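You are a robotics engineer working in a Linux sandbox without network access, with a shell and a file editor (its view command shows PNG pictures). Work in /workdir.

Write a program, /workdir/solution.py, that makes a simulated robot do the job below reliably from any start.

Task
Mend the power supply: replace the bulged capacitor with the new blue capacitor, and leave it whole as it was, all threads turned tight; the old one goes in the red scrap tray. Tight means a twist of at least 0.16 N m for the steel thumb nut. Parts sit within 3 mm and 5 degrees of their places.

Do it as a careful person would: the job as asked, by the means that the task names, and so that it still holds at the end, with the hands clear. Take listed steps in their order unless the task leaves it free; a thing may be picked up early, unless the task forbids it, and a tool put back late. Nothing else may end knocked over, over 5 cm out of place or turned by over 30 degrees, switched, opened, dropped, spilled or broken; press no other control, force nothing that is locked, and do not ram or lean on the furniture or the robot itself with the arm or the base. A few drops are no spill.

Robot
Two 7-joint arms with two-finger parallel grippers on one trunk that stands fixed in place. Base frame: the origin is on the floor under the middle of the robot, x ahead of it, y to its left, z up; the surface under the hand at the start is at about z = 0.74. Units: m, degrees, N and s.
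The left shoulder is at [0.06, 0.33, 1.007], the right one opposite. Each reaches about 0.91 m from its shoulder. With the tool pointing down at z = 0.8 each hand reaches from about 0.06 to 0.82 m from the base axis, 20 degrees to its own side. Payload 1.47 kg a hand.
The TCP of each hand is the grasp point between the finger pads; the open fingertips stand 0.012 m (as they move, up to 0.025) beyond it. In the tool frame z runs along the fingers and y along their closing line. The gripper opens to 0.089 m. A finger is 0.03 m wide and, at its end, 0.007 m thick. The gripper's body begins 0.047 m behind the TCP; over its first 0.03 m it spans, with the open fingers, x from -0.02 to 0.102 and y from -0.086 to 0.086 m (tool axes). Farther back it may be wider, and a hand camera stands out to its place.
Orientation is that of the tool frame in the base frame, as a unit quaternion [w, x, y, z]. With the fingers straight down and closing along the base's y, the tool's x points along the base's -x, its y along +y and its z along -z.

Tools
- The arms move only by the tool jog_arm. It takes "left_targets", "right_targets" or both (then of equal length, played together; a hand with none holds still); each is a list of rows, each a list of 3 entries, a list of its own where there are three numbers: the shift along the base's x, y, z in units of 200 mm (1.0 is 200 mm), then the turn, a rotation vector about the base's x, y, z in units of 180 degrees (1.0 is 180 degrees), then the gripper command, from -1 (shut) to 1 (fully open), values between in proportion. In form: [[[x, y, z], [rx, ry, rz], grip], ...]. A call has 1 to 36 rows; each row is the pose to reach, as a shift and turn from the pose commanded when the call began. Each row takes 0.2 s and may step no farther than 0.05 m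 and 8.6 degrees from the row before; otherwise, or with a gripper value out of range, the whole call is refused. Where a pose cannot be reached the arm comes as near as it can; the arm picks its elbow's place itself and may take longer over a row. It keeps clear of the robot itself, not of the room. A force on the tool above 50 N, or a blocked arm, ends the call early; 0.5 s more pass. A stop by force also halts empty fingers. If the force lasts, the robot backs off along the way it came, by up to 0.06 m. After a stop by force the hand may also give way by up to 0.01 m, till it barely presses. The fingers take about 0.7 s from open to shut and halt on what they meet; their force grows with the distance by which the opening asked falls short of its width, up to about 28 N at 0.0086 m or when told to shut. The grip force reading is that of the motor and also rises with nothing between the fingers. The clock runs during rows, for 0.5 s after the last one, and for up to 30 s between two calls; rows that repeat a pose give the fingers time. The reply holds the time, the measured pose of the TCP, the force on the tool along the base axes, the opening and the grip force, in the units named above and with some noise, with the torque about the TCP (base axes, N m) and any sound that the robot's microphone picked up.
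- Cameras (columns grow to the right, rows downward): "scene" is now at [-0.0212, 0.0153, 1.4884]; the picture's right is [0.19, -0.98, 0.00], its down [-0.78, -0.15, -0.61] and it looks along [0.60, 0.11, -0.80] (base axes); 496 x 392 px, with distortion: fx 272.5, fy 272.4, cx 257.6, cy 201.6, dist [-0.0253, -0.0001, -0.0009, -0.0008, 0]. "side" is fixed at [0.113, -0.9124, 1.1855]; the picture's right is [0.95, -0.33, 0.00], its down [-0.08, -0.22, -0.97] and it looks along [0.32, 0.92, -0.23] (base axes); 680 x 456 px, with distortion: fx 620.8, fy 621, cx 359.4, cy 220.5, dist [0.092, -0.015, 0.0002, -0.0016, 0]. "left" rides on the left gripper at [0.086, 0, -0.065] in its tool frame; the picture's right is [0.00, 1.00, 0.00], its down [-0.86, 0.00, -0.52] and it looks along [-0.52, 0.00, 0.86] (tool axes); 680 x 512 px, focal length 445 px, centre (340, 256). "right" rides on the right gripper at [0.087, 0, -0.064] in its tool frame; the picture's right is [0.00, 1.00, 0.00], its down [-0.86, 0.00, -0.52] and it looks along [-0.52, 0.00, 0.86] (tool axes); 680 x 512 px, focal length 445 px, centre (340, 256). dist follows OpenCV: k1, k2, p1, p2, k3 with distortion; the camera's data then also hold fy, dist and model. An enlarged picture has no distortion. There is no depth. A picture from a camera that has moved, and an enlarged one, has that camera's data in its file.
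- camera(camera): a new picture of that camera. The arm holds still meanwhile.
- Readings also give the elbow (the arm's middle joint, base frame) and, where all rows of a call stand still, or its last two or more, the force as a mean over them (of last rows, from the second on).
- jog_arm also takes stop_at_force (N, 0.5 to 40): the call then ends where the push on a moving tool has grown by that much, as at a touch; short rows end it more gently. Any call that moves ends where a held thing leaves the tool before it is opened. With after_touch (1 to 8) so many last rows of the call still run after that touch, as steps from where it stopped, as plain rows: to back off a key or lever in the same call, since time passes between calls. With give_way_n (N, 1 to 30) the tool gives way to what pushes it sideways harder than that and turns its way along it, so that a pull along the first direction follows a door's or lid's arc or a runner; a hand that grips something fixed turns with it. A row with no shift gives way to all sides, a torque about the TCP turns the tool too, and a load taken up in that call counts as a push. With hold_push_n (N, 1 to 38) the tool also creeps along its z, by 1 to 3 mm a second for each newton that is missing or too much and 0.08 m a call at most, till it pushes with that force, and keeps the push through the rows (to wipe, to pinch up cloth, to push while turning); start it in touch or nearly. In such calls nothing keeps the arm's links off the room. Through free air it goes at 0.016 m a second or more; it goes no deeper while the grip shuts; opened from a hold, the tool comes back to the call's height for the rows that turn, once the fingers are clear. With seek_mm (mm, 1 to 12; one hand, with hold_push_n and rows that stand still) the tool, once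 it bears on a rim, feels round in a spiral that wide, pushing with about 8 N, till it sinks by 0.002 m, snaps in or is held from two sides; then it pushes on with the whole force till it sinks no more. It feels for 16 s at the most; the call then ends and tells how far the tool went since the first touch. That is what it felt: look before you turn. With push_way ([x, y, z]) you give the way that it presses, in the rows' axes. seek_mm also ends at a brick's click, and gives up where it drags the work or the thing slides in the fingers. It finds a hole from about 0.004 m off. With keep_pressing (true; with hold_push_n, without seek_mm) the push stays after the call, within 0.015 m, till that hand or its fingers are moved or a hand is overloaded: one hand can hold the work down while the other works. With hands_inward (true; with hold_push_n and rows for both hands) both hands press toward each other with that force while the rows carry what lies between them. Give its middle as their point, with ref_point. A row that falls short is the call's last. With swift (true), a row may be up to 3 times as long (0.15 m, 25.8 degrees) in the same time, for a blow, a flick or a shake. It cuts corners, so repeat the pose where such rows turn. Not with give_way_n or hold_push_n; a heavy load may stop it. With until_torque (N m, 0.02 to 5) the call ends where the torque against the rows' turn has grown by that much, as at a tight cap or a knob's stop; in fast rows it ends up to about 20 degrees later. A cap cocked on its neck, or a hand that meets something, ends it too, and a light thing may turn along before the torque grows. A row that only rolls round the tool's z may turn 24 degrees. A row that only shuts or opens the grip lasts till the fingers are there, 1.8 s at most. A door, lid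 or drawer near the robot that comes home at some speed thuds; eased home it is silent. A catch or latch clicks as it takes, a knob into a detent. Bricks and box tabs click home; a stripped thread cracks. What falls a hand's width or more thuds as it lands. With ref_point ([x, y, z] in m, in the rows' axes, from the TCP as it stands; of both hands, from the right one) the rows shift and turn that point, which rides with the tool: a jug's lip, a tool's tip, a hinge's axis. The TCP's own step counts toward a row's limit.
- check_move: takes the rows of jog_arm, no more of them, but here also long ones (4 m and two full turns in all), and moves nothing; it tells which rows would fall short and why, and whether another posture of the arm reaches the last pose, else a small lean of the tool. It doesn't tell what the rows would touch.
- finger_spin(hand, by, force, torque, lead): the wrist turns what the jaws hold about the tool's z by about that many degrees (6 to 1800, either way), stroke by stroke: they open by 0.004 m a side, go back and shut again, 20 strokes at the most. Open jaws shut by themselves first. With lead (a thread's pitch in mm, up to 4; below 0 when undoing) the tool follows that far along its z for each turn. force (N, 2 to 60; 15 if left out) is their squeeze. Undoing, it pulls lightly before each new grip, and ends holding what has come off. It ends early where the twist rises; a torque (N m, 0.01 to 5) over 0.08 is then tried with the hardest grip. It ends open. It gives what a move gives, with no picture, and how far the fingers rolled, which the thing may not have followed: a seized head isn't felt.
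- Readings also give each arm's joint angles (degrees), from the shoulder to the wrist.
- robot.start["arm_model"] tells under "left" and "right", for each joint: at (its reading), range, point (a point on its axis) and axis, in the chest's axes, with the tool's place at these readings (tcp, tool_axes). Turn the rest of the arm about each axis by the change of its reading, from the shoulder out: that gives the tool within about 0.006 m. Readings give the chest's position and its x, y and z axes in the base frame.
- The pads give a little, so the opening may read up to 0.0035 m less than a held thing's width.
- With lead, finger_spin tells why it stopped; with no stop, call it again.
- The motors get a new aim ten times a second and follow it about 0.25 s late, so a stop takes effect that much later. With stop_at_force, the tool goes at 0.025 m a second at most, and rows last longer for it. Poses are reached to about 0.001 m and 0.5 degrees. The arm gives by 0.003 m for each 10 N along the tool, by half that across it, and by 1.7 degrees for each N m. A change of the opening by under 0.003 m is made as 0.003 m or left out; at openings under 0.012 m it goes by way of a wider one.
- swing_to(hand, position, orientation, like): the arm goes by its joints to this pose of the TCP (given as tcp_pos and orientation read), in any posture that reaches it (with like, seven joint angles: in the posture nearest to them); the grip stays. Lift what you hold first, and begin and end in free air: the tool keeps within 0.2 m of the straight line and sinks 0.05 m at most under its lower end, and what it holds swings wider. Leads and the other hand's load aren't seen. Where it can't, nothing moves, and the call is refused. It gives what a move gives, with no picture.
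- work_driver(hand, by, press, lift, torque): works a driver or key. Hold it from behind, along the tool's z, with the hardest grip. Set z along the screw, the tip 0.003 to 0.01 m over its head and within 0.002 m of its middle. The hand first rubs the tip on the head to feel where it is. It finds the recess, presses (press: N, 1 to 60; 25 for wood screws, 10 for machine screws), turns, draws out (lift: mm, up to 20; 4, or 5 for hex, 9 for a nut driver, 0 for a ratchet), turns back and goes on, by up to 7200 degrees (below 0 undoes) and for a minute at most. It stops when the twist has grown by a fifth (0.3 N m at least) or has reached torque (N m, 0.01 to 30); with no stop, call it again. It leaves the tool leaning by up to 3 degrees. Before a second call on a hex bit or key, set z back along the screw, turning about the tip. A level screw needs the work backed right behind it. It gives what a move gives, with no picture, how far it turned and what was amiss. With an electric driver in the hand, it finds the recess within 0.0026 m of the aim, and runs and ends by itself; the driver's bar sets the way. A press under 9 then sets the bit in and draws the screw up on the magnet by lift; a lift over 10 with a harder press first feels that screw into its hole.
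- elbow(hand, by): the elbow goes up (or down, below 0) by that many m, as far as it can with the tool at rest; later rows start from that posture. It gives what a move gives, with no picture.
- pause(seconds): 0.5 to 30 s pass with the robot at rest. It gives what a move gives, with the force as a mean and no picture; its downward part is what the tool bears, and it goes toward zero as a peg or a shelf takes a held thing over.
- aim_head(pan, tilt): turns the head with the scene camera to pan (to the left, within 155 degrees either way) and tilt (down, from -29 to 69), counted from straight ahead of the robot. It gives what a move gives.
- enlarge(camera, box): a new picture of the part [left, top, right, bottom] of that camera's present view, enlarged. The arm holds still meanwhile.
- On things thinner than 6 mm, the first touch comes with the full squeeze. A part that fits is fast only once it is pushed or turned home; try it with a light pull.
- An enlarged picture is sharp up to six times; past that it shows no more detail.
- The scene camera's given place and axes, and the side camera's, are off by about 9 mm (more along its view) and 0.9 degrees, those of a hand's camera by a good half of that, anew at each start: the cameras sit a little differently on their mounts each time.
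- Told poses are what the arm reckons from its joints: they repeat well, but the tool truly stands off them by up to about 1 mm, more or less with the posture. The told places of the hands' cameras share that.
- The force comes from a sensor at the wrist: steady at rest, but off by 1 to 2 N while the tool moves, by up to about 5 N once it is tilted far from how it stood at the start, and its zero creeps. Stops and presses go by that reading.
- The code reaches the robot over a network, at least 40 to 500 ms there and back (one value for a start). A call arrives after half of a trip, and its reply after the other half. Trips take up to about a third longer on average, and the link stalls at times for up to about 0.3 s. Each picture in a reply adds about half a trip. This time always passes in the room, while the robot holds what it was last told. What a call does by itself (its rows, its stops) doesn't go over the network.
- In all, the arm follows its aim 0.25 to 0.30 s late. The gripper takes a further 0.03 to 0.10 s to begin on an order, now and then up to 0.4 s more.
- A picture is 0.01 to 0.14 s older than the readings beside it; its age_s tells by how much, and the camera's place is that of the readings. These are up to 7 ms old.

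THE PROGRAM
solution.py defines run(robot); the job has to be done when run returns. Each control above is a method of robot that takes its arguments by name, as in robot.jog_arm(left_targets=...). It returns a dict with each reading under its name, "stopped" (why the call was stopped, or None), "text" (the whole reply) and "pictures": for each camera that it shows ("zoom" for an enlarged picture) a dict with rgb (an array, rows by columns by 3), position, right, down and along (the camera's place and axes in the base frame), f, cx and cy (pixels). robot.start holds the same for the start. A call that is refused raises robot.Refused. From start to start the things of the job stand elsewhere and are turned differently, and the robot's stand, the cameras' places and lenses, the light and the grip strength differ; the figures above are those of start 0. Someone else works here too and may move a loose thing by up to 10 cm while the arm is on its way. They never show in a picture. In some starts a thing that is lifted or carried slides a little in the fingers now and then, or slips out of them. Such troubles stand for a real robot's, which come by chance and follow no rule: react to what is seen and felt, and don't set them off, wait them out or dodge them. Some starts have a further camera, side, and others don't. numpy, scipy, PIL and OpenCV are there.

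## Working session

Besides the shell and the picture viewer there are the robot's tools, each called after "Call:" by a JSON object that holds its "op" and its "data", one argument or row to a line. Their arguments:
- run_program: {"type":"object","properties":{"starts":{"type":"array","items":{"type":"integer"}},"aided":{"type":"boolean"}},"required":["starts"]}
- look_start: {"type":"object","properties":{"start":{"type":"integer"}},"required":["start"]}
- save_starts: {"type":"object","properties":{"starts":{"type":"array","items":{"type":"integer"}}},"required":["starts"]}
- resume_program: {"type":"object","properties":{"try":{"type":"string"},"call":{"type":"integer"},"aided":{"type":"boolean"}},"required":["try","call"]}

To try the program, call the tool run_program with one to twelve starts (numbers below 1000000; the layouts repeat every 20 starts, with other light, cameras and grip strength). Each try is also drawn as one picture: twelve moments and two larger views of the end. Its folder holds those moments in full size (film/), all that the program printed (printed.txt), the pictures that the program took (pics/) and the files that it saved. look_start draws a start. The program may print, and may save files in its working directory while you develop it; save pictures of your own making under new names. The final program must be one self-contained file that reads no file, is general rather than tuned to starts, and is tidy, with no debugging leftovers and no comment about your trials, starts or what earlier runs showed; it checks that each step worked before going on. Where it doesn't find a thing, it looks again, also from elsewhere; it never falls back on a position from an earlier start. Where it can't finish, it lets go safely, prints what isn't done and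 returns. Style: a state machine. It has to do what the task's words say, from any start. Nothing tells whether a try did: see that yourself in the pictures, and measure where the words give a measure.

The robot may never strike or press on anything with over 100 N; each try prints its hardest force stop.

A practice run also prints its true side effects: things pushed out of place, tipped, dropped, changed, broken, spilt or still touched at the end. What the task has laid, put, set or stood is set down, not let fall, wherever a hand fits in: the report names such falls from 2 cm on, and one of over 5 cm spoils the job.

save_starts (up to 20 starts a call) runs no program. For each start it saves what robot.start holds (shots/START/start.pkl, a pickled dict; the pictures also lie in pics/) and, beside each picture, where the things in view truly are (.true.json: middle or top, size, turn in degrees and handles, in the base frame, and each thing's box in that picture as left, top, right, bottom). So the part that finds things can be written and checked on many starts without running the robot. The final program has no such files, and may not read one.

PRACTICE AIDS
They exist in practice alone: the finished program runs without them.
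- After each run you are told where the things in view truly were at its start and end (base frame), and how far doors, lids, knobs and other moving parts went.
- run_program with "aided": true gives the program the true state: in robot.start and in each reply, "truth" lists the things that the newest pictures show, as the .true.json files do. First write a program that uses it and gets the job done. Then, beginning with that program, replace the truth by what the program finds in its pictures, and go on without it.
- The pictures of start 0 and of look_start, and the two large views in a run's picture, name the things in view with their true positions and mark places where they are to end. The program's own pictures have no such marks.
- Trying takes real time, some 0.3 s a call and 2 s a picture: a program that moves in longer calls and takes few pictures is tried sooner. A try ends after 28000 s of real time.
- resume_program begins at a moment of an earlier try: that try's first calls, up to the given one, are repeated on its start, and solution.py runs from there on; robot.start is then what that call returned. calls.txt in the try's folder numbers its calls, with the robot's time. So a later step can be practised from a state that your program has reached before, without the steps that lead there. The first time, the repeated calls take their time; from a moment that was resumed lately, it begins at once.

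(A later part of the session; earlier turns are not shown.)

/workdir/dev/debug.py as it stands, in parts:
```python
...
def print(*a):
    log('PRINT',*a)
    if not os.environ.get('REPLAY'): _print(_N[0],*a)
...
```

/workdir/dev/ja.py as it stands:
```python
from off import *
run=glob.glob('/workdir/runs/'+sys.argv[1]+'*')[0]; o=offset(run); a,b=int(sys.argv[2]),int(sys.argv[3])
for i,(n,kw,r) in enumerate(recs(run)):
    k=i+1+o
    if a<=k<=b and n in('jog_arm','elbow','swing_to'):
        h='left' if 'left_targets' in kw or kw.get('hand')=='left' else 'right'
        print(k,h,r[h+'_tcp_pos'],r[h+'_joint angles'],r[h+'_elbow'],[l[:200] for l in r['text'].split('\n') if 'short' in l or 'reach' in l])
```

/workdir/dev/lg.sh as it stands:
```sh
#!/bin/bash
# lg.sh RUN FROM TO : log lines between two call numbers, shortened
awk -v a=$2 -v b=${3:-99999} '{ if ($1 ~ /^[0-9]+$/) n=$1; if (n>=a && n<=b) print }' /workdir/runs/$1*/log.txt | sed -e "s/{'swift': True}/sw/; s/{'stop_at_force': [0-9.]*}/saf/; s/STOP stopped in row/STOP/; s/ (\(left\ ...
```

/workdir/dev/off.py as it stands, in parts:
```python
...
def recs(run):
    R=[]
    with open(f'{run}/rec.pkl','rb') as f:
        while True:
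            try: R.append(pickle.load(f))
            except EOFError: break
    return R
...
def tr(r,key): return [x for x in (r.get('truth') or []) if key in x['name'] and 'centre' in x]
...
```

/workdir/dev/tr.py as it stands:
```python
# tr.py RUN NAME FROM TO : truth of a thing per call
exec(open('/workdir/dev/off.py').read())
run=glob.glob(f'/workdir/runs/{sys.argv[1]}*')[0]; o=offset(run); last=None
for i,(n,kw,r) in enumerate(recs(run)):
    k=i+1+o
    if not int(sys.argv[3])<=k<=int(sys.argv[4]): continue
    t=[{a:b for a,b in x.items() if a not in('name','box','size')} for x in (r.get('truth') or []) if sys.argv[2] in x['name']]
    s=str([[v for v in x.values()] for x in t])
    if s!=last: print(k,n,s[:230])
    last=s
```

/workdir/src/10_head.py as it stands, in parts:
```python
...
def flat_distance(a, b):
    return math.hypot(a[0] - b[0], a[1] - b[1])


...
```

```bash
cd /workdir && W=165 dev/lg.sh 032_start6 92 100 | grep -v 'fit \(BLOCK\|OLD\|LYING\|NUT\|TRAY\)'; echo ...; W=165 dev/lg.sh 032_start6 126 146 | grep -v 'fit \(BLOCK\|OLD\|LYING\|NUT\|TRAY\)'; python3 dev/tr.py 032_start6 bar 130 146 | cut -c1-150
```

```text
 92 t=267.4 l n=15 d=[ 0.1 -0.3 -2.1] r=259.9 sw p=[0.5456 0.0352 0.8829] y=18.8 l=[0.1 0.2] F=[0.3, -0.2, -0.1] Tz=0.01 w=0.0356 g=0.0 J7=-119 
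 93 t=271.9 l n=17 d=[-0.1 -0.4 2.7] r=260.0 p=[0.5446 0.0335 0.8836] y=-80.9 l=[-0.2 -0. ] F=[2.4, -3.7, -2.7] Tz=-0.01 w=0.0239 g=28.1 J7=128 
 94 t=276.4 l n=16 d=[-0.1 0.2 -1.9] r=260.0 sw p=[0.5444 0.0346 0.8834] y=18.2 l=[-0. 0.1] F=[0.2, 0.0, 0.0] Tz=0.01 w=0.0356 g=0.1 J7=-119 
 95 t=280.6 l n=17 d=[0.1 0.1 2.7] r=260.0 p=[0.5452 0.0342 0.8866] y=-81.2 l=[ 0.1 -0.1] F=[0.1, -0.4, -0.2] Tz=0.02 w=0.0237 g=27.7 J7=128 
 96 t=282.9 l n=8 d=[0. 0. 8.] r=0.0 saf p=[0.5451 0.035 0.8952] y=-81.2 l=[ 0. -0.2] F=[0.2, -0.2, -0.2] Tz=0.02 w=0.0237 g=28.2 J7=128 
== park right thumb nut (call 96, t=283)
 97 t=288.6 l n=29 d=[-112.6 -261.9 -82.6] r=188.5 p=[ 0.4695 -0.1404 0.9029] y=152.5 l=[0. 0.1] F=[0.1, -0.3, 0.4] Tz=0.02 w=0.0 g=22.5 J7=27 STOP 18
PRINT park: the load left the left hand
== recover right thumb nut (call 97, t=289)
 98 t=289.7 l n=1 d=[0. 0. 0.] r=0.0 p=[ 0.4693 -0.1405 0.9028] y=152.6 l=[0. 0.1] F=[0.1, -0.2, 0.0] Tz=0.02 w=0.006 g=0.1 J7=27 
 99 t=290.8 l n=1 d=[0. 0. 0.] r=0.0 p=[ 0.4693 -0.1405 0.9028] y=152.6 l=[0. 0.1] F=[0.0, -0.2, 0.1] Tz=0.02 w=0.014 g=0.1 J7=27 
 100 t=292.5 l n=5 d=[ 0.1 -0. 65. ] r=0.0 p=[ 0.4694 -0.1404 0.9672] y=152.6 l=[0. 0.1] F=[-0.1, -0.3, -0.5] Tz=0.02 w=0.014 g=0.2 J7=27 
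== search right thumb nut (call 100, t=292)
...
 126 t=349.6 l n=6 d=[ 0. 0. 24.] r=0.0 p=[0.5445 0.1051 0.8831] y=89.8 l=[-0. -0.2] F=[-0.2, -0.3, -0.6] Tz=0.01 w=0.0468 g=27.5 J7=-67 
== park insulating strip (call 126, t=350)
 127 t=355.2 l n=13 d=[-166.7 -240.3 -75.5] r=44.9 p=[ 0.378 -0.1355 0.8078] y=135.0 l=[-0. -0.1] F=[-0.2, -0.5, -0.2] Tz=0.02 w=0.0468 g=27.8 J7=10 
 128 t=359.0 l n=15 d=[ -0. 0. -52.9] r=0.0 saf p=[ 0.3781 -0.1353 0.7634] y=134.8 l=[ 0.1 -0. ] F=[0.0, -0.2, 0.1] Tz=0.02 w=0.0468 g=27.8 J7=10 STOP 10
 129 t=360.1 l n=1 d=[0. 0. 0.] r=0.0 p=[ 0.3781 -0.1353 0.7634] y=134.8 l=[ 0.1 -0. ] F=[-0.2, -0.1, -0.1] Tz=0.03 w=0.0528 g=0.1 J7=10 
 130 t=361.2 l n=1 d=[0. 0. 0.] r=0.0 p=[ 0.3781 -0.1353 0.7634] y=134.8 l=[ 0.1 -0. ] F=[-0.2, -0.3, -0.1] Tz=0.02 w=0.0608 g=0.1 J7=10 
 131 t=362.9 l n=5 d=[-0. -0.1 65. ] r=0.0 p=[ 0.3778 -0.1349 0.8285] y=134.8 l=[-0. -0.1] F=[-0.2, 0.0, -0.4] Tz=0.01 w=0.0608 g=0.1 J7=10 
== lift_off clamp bar (call 131, t=363)
 132 t=365.4 l n=9 d=[167.2 239.4 99.9] r=44.7 sw p=[0.5447 0.1037 0.9276] y=90.0 l=[ 0. -0.] F=[-0.5, -0.6, -0.3] Tz=0.02 w=0.0416 g=0.0 J7=-66 
 133 camera 'left'
 fit BAR pic133 r=0.01 [0.5454 0.116 0.8448] d=[ 0.4 -0.3 0.8] yaw=-89.95 sup=0.85 seen=0.61 tint=1.00 OK 0.3s
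 134 t=370.9 l n=12 d=[ 0.5 -9.1 -72.7] r=0.0 saf p=[0.5454 0.0947 0.8553] y=90.2 l=[ 0.1 -0.1] F=[-0.4, 0.0, 0.0] Tz=0.02 w=0.0416 g=0.1 J7=-64 
 135 t=372.0 l n=1 d=[0. 0. 0.] r=0.0 p=[0.5451 0.0947 0.8551] y=90.3 l=[ 0.1 -0.1] F=[-1.3, -0.1, 0.0] Tz=0.06 w=0.0281 g=27.8 J7=-64 
 136 t=374.1 l n=7 d=[ 0. 0. 30.] r=0.0 p=[0.5456 0.0947 0.8852] y=90.2 l=[ 0.1 -0.1] F=[-0.3, -0.2, -1.2] Tz=0.02 w=0.0281 g=27.5 J7=-64 
== park clamp bar (call 136, t=374)
 137 t=377.8 l n=15 d=[-143.6 160.2 -77.3] r=75.3 p=[0.4017 0.2553 0.8084] y=165.3 l=[0.1 0.2] F=[-0.2, -0.5, -0.5] Tz=0.02 w=0.0281 g=27.6 J7=-1 
 138 t=381.1 l n=15 d=[ 0. -0. -53.1] r=0.0 saf p=[0.4022 0.2551 0.7681] y=165.2 l=[0.2 0.4] F=[-0.2, -0.2, 0.2] Tz=0.01 w=0.0281 g=28.1 J7=-3 STOP 7
PRINT park: the clamp bar did not come to rest where it should
== recover clamp bar (call 138, t=381)
 139 t=383.8 l n=9 d=[ 0. 0. 20.] r=0.0 saf p=[0.4019 0.2552 0.7876] y=165.7 l=[0.4 0.1] F=[-0.2, -0.2, -1.3] Tz=0.01 w=0.0281 g=28.1 J7=-1 
== park clamp bar (call 139, t=384)
 140 t=387.5 l n=6 d=[75.4 55.7 20.3] r=14.8 p=[0.4772 0.3114 0.8086] y=-179.5 l=[0.1 0. ] F=[-0.2, -0.3, -0.9] Tz=0.01 w=0.0281 g=27.9 J7=1 
 141 t=390.3 l n=15 d=[ 0.1 -0.2 -53.2] r=0.0 saf p=[0.4774 0.3104 0.7684] y=-179.5 l=[0.1 0.2] F=[0.2, -0.3, 0.2] Tz=0.01 w=0.0281 g=27.6 J7=-1 STOP 5
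PRINT park: the clamp bar did not come to rest where it should
== recover clamp bar (call 141, t=390)
 142 t=393.0 l n=9 d=[ 0. 0. 20.] r=0.0 saf p=[0.4773 0.3106 0.7886] y=-179.5 l=[0.1 0. ] F=[-0.2, -0.3, -1.2] Tz=0.0 w=0.0281 g=27.3 J7=0 
== park clamp bar (call 142, t=393)
 143 t=399.4 l n=19 d=[-182.4 -559.1 19.5] r=90.1 p=[ 0.2947 -0.2485 0.8083] y=90.4 l=[-0.1 -0.2] F=[-0.1, -0.3, -1.2] Tz=0.02 w=0.0281 g=27.5 J7=-14 
 144 t=402.2 l n=15 d=[ 0.1 -0. -53.1] r=0.1 saf p=[ 0.2954 -0.2486 0.769 ] y=90.3 l=[-0. 0.3] F=[-0.1, -0.7, -0.1] Tz=0.01 w=0.0281 g=27.9 J7=-14 STOP 5
PRINT park: the clamp bar did not come to rest where it should
== recover clamp bar (call 144, t=402)
 145 t=405.0 l n=9 d=[ 0. 0. 20.] r=0.0 saf p=[ 0.295 -0.249 0.7889] y=90.3 l=[-0.2 0.3] F=[-0.2, -0.5, -1.1] Tz=0.01 w=0.0281 g=27.5 J7=-14 
== park clamp bar (call 145, t=405)
 146 t=409.6 l n=11 d=[193.8 23.9 19.1] r=59.9 p=[ 0.4898 -0.2242 0.8087] y=30.9 l=[-0.1 -0.5] F=[0.1, 0.3, -1.4] Tz=0.02 w=0.0281 g=27.1 J7=-88 
130 jog_arm []
133 camera [[[0.545, 0.115, 0.841], -90.0, 0, [0.838, 0.844]]]
135 jog_arm [[[0.546, 0.115, 0.841], -90.0, 0, [0.838, 0.844]]]
136 jog_arm [[[0.546, 0.115, 0.871], -90.0, 0, [0.868, 0.874]]]
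137 jog_arm [[[0.382, 0.26, 0.79], -15.0, 4, [0.78, 0.8]]]
138 jog_arm [[[0.382, 0.26, 0.749], -15.0, 4, [0.74, 0.759]]]
139 jog_arm [[[0.382, 0.26, 0.769], -14.0, 5, [0.758, 0.779]]]
140 jog_arm [[[0.457, 0.311, 0.79], 0.0, 5, [0.779, 0.8]]]
141 jog_arm [[[0.457, 0.31, 0.75], 0.0, 4, [0.74, 0.76]]]
142 jog_arm [[[0.457, 0.31, 0.77], 0.0, 4, [0.76, 0.78]]]
143 jog_arm [[[0.295, -0.228, 0.789], -90.0, 5, [0.779, 0.8]]]
144 jog_arm [[[0.295, -0.228, 0.75], -90.0, 4, [0.74, 0.76]]]
145 jog_arm [[[0.295, -0.229, 0.77], -90.0, 5, [0.76, 0.78]]]
146 jog_arm [[[0.508, -0.214, 0.79], -149.0, 4, [0.781, 0.799]]]
```

```bash
cd /workdir && W=200 dev/lg.sh 032_start10 110 124 | grep -v 'fit \(BLOCK\|OLD\|LYING\|NUT\|TRAY\)'; cd dev; python3 ja.py 032_start10 112 122 | cut -c1-330
```

```text
 110 t=285.8 l n=17 d=[ 0. -0.1 2.7] r=260.0 p=[0.4949 0.1476 0.8838] y=-72.3 l=[ 0.2 -0.3] F=[2.0, 0.9, -2.8] Tz=-0.01 w=0.0235 g=28.0 J7=140 
 111 t=289.7 l n=15 d=[-0.1 0. -2.1] r=260.0 sw p=[0.4947 0.1462 0.8842] y=27.3 l=[-0.2 -0.1] F=[-0.1, -0.5, 0.2] Tz=0.01 w=0.0357 g=0.1 J7=-91 
 112 t=293.9 l n=17 d=[-0.1 0.1 2.7] r=260.0 p=[0.4945 0.1473 0.8859] y=-72.8 l=[ 0.3 -0.1] F=[0.5, 2.1, -0.6] Tz=-0.01 w=0.0231 g=27.7 J7=140 
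 113 t=296.2 l n=8 d=[0. 0. 8.] r=0.0 saf p=[0.4942 0.1465 0.8944] y=-72.9 l=[ 0.2 -0.1] F=[-0.1, -0.6, -0.3] Tz=0.0 w=0.0231 g=27.6 J7=138 
== park left thumb nut (call 113, t=296)
 114 t=303.3 l n=36 d=[-165.3 -387.9 -14.9] r=272.0 p=[ 0.3796 -0.1225 0.9016] y=98.5 l=[0.1 0.2] F=[-0.3, -0.9, -0.4] Tz=0.0 w=0.0231 g=27.7 J7=10 left hand out of reach, approached as far as the arm
PRINT park: jog_arm was refused: row 1 steps farther than a row can; nothing moved
== recover left thumb nut (call 114, t=303)
 115 t=306.3 l n=9 d=[ 0. 0. 20.] r=0.0 saf p=[ 0.3797 -0.1223 0.9219] y=98.1 l=[0.2 0.3] F=[0.0, -0.4, -0.2] Tz=0.0 w=0.0231 g=28.5 J7=9 
== park left thumb nut (call 115, t=306)
 116 t=308.8 l n=7 d=[ 199.1 6.9 -109.8] r=8.1 p=[ 0.3852 -0.1223 0.9205] y=98.1 l=[0.2 0.3] F=[0.0, -0.6, -0.3] Tz=0.01 w=0.0231 g=27.9 J7=9 left hand out of reach, approached as far as the arm can: 
 117 elbow {'hand': 'left', 'by': 0.2}
PRINT park: the left arm fell short of its goal
== recover left thumb nut (call 117, t=310)
 118 t=312.8 l n=9 d=[ 0. 0. 20.] r=0.0 saf p=[ 0.3862 -0.1216 0.9404] y=98.5 l=[-0.1 0.1] F=[0.0, -0.6, -0.3] Tz=0.01 w=0.0231 g=27.4 J7=8 
== park left thumb nut (call 118, t=313)
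 119 t=315.1 l n=6 d=[ 80.7 -106.5 -128.4] r=36.8 p=[ 0.3862 -0.1216 0.9403] y=98.5 l=[-0.1 0.1] F=[0.1, -0.7, -0.2] Tz=0.0 w=0.0231 g=27.2 J7=8 left hand out of reach, approached as far as the arm ca
 120 elbow {'hand': 'left', 'by': 0.2}
PRINT park: the left arm fell short of its goal
== recover left thumb nut (call 120, t=316)
 121 t=319.2 l n=9 d=[ 0. 0. 20.] r=0.0 saf p=[ 0.3882 -0.1207 0.9615] y=99.0 l=[-0.4 0.2] F=[-0.3, -0.7, -0.2] Tz=0.01 w=0.0231 g=28.2 J7=4 
== park left thumb nut (call 121, t=319)
 122 t=324.4 l n=12 d=[-134.4 192.1 -149.1] r=81.3 p=[0.2516 0.0711 0.812 ] y=-180.0 l=[ 0. -0.1] F=[-0.4, -0.2, -0.1] Tz=0.0 w=0.0231 g=28.3 J7=91 
 123 elbow {'hand': 'left', 'by': 0.2}
 124 t=330.2 l n=15 d=[ 0.6 0. -53. ] r=0.1 saf p=[0.2527 0.071 0.7663] y=179.9 l=[-0. -0.1] F=[-0.4, -0.5, 0.7] Tz=0.01 w=0.0231 g=27.5 J7=54 STOP 11
112 left [0.4945, 0.1473, 0.8859] [146.4, -11.3, -121.7, 123.6, -12.8, 51.2, 139.7] [0.1549, 0.3392, 1.289] []
113 left [0.4942, 0.1465, 0.8944] [145.4, -10.1, -120.7, 123.1, -11.3, 52.2, 138.5] [0.15, 0.337, 1.291] []
114 left [0.3796, -0.1225, 0.9016] [175.3, -62.5, -91.3, 97.7, -62.6, 85.5, 10.2] [0.3239, 0.2989, 1.1409] ['left hand out of reach, approached as far as the arm can: row 25 (row 25: joint 1 at its end (1 is at the shoulder); short by 0.005 m and 3.0 degrees)']
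115 left [0.3797, -0.1223, 0.9219] [175.5, -59.9, -90.8, 96.3, -60.0, 86.4, 8.6] [0.317, 0.298, 1.1529] []
116 left [0.3852, -0.1223, 0.9205] [175.7, -62.1, -89.6, 95.4, -61.9, 88.0, 8.7] [0.322, 0.2969, 1.1449] ['left hand out of reach, approached as far as the arm can: row 1 (row 1: joint 1 at its end (1 is at the shoulder); short by 0.031 m and 1.0 degrees)']
117 left [0.3856, -0.122, 0.9206] [175.6, -57.7, -93.1, 95.9, -57.9, 84.4, 7.0] [0.313, 0.297, 1.1608] ['left hand out of reach, approached as far as the arm can: row 1']
118 left [0.3862, -0.1216, 0.9404] [175.6, -58.7, -89.9, 94.0, -58.6, 88.0, 7.6] [0.3141, 0.297, 1.1591] []
119 left [0.3862, -0.1216, 0.9403] [175.6, -58.7, -90.0, 94.0, -58.6, 88.0, 7.6] [0.3141, 0.297, 1.1591] ['left hand out of reach, approached as far as the arm can: row 1 (row 1: joint 1 at its end (1 is at the shoulder); short by 0.035 m and 7.0 degrees)']
120 left [0.386, -0.1223, 0.9414] [175.8, -54.4, -93.5, 94.3, -54.5, 84.7, 5.8] [0.303, 0.2951, 1.1751] ['left hand out of reach, approached as far as the arm can: row 1']
121 left [0.3882, -0.1207, 0.9615] [175.4, -51.0, -94.0, 92.9, -50.8, 84.6, 4.2] [0.2931, 0.296, 1.1891] []
122 left [0.2516, 0.0711, 0.812] [124.7, -36.6, -76.4, 154.5, -50.9, 48.3, 90.7] [0.196, 0.4371, 1.25] []
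```

```bash
cd /workdir && W=190 dev/lg.sh 032_start12 192 216 | grep -v 'fit \(BLOCK\|OLD\|LYING\|NUT\|TRAY\|COVER\|STRIP\|BAR\)'; cd dev; python3 - <<'EOF'
from off import *
run='/workdir/runs/032_start12'; last=None
for i,(n,kw,r) in enumerate(recs(run)):
    if 192<=i+1<=290:
        t=[x for x in tr(r,'blue cap') if flat_distance(x['centre'],[.658,.042])<.015]
        s=t and (t[0]['centre'],t[0]['yaw'],t[0]['tilt'])
        if s and s!=last: print(i+1,s); last=s
EOF
```

```text
 192 camera 'left'
 fit NEW_CAP pic192 r=0.02 [0.3677 0.0204 0.794 ] d=[-1.1 0.3 0. ] yaw=45.03 sup=0.76 seen=1.00 tint=1.00 OK 0.2s
 193 t=517.2 l n=11 d=[ -1. -0. -65.1] r=0.0 saf p=[0.3673 0.0201 0.7943] y=123.0 l=[-0.1 0.1] F=[-0.4, -0.3, 0.1] Tz=0.01 w=0.0403 g=0.1 J7=-4 
 194 t=518.4 l n=1 d=[0. 0. 0.] r=0.0 p=[0.3673 0.02 0.7943] y=123.0 l=[-0.1 0.1] F=[-0.4, -0.3, 0.5] Tz=0.01 w=0.0263 g=27.8 J7=-4 
 195 t=519.9 l n=4 d=[ 0. 0. 30.] r=0.0 p=[0.3675 0.021 0.8238] y=123.0 l=[-0.1 0.1] F=[0.0, -0.6, -0.4] Tz=0.0 w=0.0263 g=28.2 J7=-8 
== plug_in new capacitor (call 195, t=520)
 196 t=526.2 l n=28 d=[289.4 21.6 76.3] r=180.0 p=[0.657 0.0419 0.9007] y=-57.3 l=[ 0.1 -0.1] F=[-0.4, -0.4, 0.6] Tz=0.01 w=0.0263 g=27.8 J7=150 
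 197 pause {'seconds': 0.5}
 198 camera 'left'
 fit NEW_CAP pic198 r=0.01 [0.6563 0.0415 0.9 ] d=[-0.4 -0.5 0. ] yaw=-135.38 sup=0.60 seen=1.00 tint=1.00 OK 0.1s
 199 t=530.8 l n=6 d=[ 1.4 -1.1 -50.3] r=0.1 saf p=[0.6584 0.0408 0.8497] y=-57.4 l=[0.1 0.1] F=[-0.1, -0.2, -0.3] Tz=0.01 w=0.0263 g=28.1 J7=150 
 200 t=532.7 l n=12 d=[ 0. 0. -12.9] r=0.1 saf p=[0.6582 0.0412 0.8458] y=-56.9 l=[0.1 0.1] F=[-0.5, -0.2, 0.2] Tz=0.01 w=0.0263 g=28.0 J7=150 STOP 6
 201 t=541.0 l n=4 d=[0. 0. 0.] r=0.0 {'hold_push_n': 10, 'seek_mm': 4} p=[0.654 0.0421 0.841 ] y=-56.9 l=[-0.4 -3.7] F=[-0.7, 0.3, 0.6] Tz=0.01 w=0.0263 g=27.7 J7=151 STOP 4
 202 t=543.6 l n=10 d=[0. 0. 0.] r=0.0 {'hold_push_n': 20} p=[0.6553 0.0411 0.8378] y=-57.0 l=[-0.6 -3.7] F=[-8.0, 3.8, 19.4] Tz=0.01 w=0.0263 g=28.0 J7=151 heard: snap
 203 t=544.4 l n=1 d=[0. 0. 5.9] r=0.0 p=[0.6554 0.0411 0.8378] y=-57.0 l=[-0.6 -3.7] F=[-3.8, 1.9, 11.2] Tz=0.0 w=0.0263 g=28.4 J7=150 
 204 t=545.2 l n=1 d=[0. 0. 3.4] r=0.0 p=[0.6553 0.0411 0.8378] y=-57.0 l=[-0.6 -3.7] F=[-1.4, 0.6, 7.3] Tz=0.01 w=0.0263 g=28.6 J7=150 
 205 t=546.1 l n=1 d=[0. 0. 2.3] r=0.0 p=[0.6553 0.0411 0.8378] y=-57.0 l=[-0.6 -3.7] F=[0.0, -0.1, 4.4] Tz=0.01 w=0.0263 g=28.0 J7=150 
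 206 t=546.9 l n=1 d=[0. 0. 1.4] r=0.0 p=[0.6552 0.0412 0.8378] y=-56.9 l=[-0.7 -3.9] F=[1.8, -1.3, 2.5] Tz=0.01 w=0.0263 g=27.9 J7=150 
 207 t=547.7 l n=1 d=[0. 0. 0.8] r=0.0 p=[0.6552 0.0412 0.8378] y=-56.9 l=[-0.7 -3.9] F=[2.7, -2.0, 1.3] Tz=0.02 w=0.0263 g=27.7 J7=150 
 208 t=549.1 l n=4 d=[0. 0. 2.] r=0.0 p=[0.6551 0.0412 0.8378] y=-56.9 l=[-0.7 -4. ] F=[4.2, -2.6, -1.6] Tz=0.01 w=0.0263 g=27.7 J7=150 
 209 t=550.9 l n=8 d=[0. 0. 8.] r=0.0 saf p=[0.655 0.0412 0.8379] y=-56.9 l=[-0.7 -4. ] F=[0.6, -0.5, 0.8] Tz=-0.01 w=0.0263 g=27.6 J7=150 STOP 6
 210 t=551.9 l n=1 d=[0. 0. 0.] r=0.0 p=[0.6539 0.0421 0.8376] y=-56.9 l=[-0.2 -3.5] F=[-0.6, -0.3, 0.0] Tz=0.01 w=0.0311 g=0.2 J7=150 
 211 t=552.9 l n=1 d=[0. 0. 0.] r=0.0 p=[0.6539 0.0421 0.8377] y=-57.0 l=[-0.3 -3.5] F=[-0.3, -0.4, 0.1] Tz=0.01 w=0.0403 g=0.0 J7=150 
 212 t=554.6 l n=5 d=[-2.2 0.4 64.9] r=0.0 p=[0.6522 0.0422 0.9034] y=-56.9 l=[-0.3 -3.7] F=[0.0, -0.6, 0.0] Tz=0.0 w=0.0403 g=0.0 J7=150 
 213 t=557.4 l n=11 d=[1.1 3.5 9.8] r=168.1 sw p=[0.6538 0.0465 0.9123] y=134.7 l=[-0. -0.4] F=[-0.1, 0.2, 0.0] Tz=-0.01 w=0.0888 g=0.0 J7=-9 
 214 camera 'left'
 fit NEW_CAP pic214 r=0.01 [0.6547 0.0411 0.838 ] d=[-2.4 -0.9 0. ] yaw=-134.97 sup=0.67 seen=1.00 tint=1.00 OK 0.1s
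PRINT the new capacitor does not stand true in its socket
== unplug new capacitor (call 214, t=557)
 215 t=559.2 l n=1 d=[ 3.4 -3.9 -24.8] r=0.2 sw p=[0.6568 0.0422 0.8877] y=135.0 l=[-0.2 0.2] F=[-0.2, -0.1, -0.1] Tz=0.0 w=0.0412 g=0.1 J7=-9 
 216 t=563.1 l n=11 d=[ 0.1 -0.1 -49.9] r=0.1 saf p=[0.6567 0.0419 0.838 ] y=135.0 l=[-0.2 -0.2] F=[-0.2, -0.5, -0.2] Tz=0.0 w=0.0412 g=0.0 J7=-8 
196 ([0.657, 0.043, 0.874], -45.0, 0)
197 ([0.657, 0.043, 0.873], -45.0, 0)
199 ([0.658, 0.042, 0.823], -45.0, 0)
200 ([0.658, 0.042, 0.819], -45.0, 1)
201 ([0.656, 0.043, 0.814], -45.0, 4)
202 ([0.657, 0.042, 0.811], -45.0, 2)
206 ([0.657, 0.042, 0.811], -45.0, 3)
208 ([0.656, 0.042, 0.811], -45.0, 3)
217 ([0.657, 0.042, 0.811], -45.0, 1)
218 ([0.657, 0.043, 0.835], -45.0, 1)
229 ([0.657, 0.042, 0.873], -45.0, 0)
232 ([0.658, 0.042, 0.824], -45.0, 0)
233 ([0.658, 0.042, 0.819], -45.0, 1)
234 ([0.658, 0.042, 0.811], -45.0, 3)
250 ([0.658, 0.042, 0.836], -45.0, 2)
261 ([0.658, 0.042, 0.873], -45.0, 0)
264 ([0.658, 0.043, 0.824], -45.0, 0)
265 ([0.657, 0.042, 0.819], -45.0, 0)
266 ([0.658, 0.042, 0.81], -45.0, 1)
```

```bash
cd /workdir/dev && cat > t24.py <<'EOF'
from off import *
for run in sorted(sum((glob.glob(f'/workdir/runs/{a}*') for a in sys.argv[1:]),[])):
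    last={}; ne=0; ns=0
    for i,(n,kw,r) in enumerate(recs(run)):
        ne+=n=='elbow'; ns+=n=='swing_to'
        if n in('jog_arm','elbow','swing_to'):
            h='left' if 'left_targets' in kw or kw.get('hand')=='left' else 'right'; j=np.array(r[h+'_joint angles']); p=np.array(r[h+'_tcp_pos'])
            if h in last and abs(j[2])>100>=abs(last[h][0][2]): print(' ',i+1,n,h[0],last[h][1].round(2),last[h][0][:3].round(),'->',p.round(2),j[:3].round(),'loaded' if r[h+'_gripper_force']>10 else '')
            last[h]=(j,p)
    print(os.path.basename(run),'elbow calls',ne,'swings',ns)
EOF
python3 t24.py 032
```

```text
  92 elbow l [0.49 0.15 0.91] [125. -25. -96.] -> [0.5  0.15 0.91] [ 148.   -7. -124.] 
  98 jog_arm l [0.49 0.15 0.88] [127. -46. -92.] -> [0.49 0.15 0.88] [ 154.  -10. -129.] loaded
  100 jog_arm l [0.49 0.15 0.88] [127. -51. -90.] -> [0.49 0.15 0.88] [ 150.  -11. -125.] loaded
  102 jog_arm l [0.49 0.15 0.88] [127. -51. -90.] -> [0.49 0.15 0.88] [ 149.  -11. -125.] loaded
  104 jog_arm l [0.5  0.15 0.88] [127. -51. -90.] -> [0.49 0.15 0.88] [ 149.  -11. -125.] loaded
  106 jog_arm l [0.49 0.15 0.88] [127. -51. -90.] -> [0.49 0.15 0.88] [ 149.  -11. -124.] loaded
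  108 jog_arm l [0.5  0.15 0.88] [127. -52. -89.] -> [0.49 0.15 0.88] [ 148.  -11. -124.] loaded
  110 jog_arm l [0.49 0.15 0.88] [127. -52. -89.] -> [0.49 0.15 0.88] [ 148.  -11. -123.] loaded
  112 jog_arm l [0.49 0.15 0.88] [127. -52. -89.] -> [0.49 0.15 0.89] [ 146.  -11. -122.] loaded
032_start10 elbow calls 13 swings 0
032_start11 elbow calls 7 swings 0
032_start12 elbow calls 2 swings 0
032_start13 elbow calls 4 swings 0
032_start6 elbow calls 4 swings 0
032_start8 elbow calls 5 swings 0
  46 elbow r [ 0.44 -0.18  0.83] [-51. -39.  98.] -> [ 0.44 -0.18  0.83] [-52. -39. 103.] 
032_start9 elbow calls 8 swings 0
```

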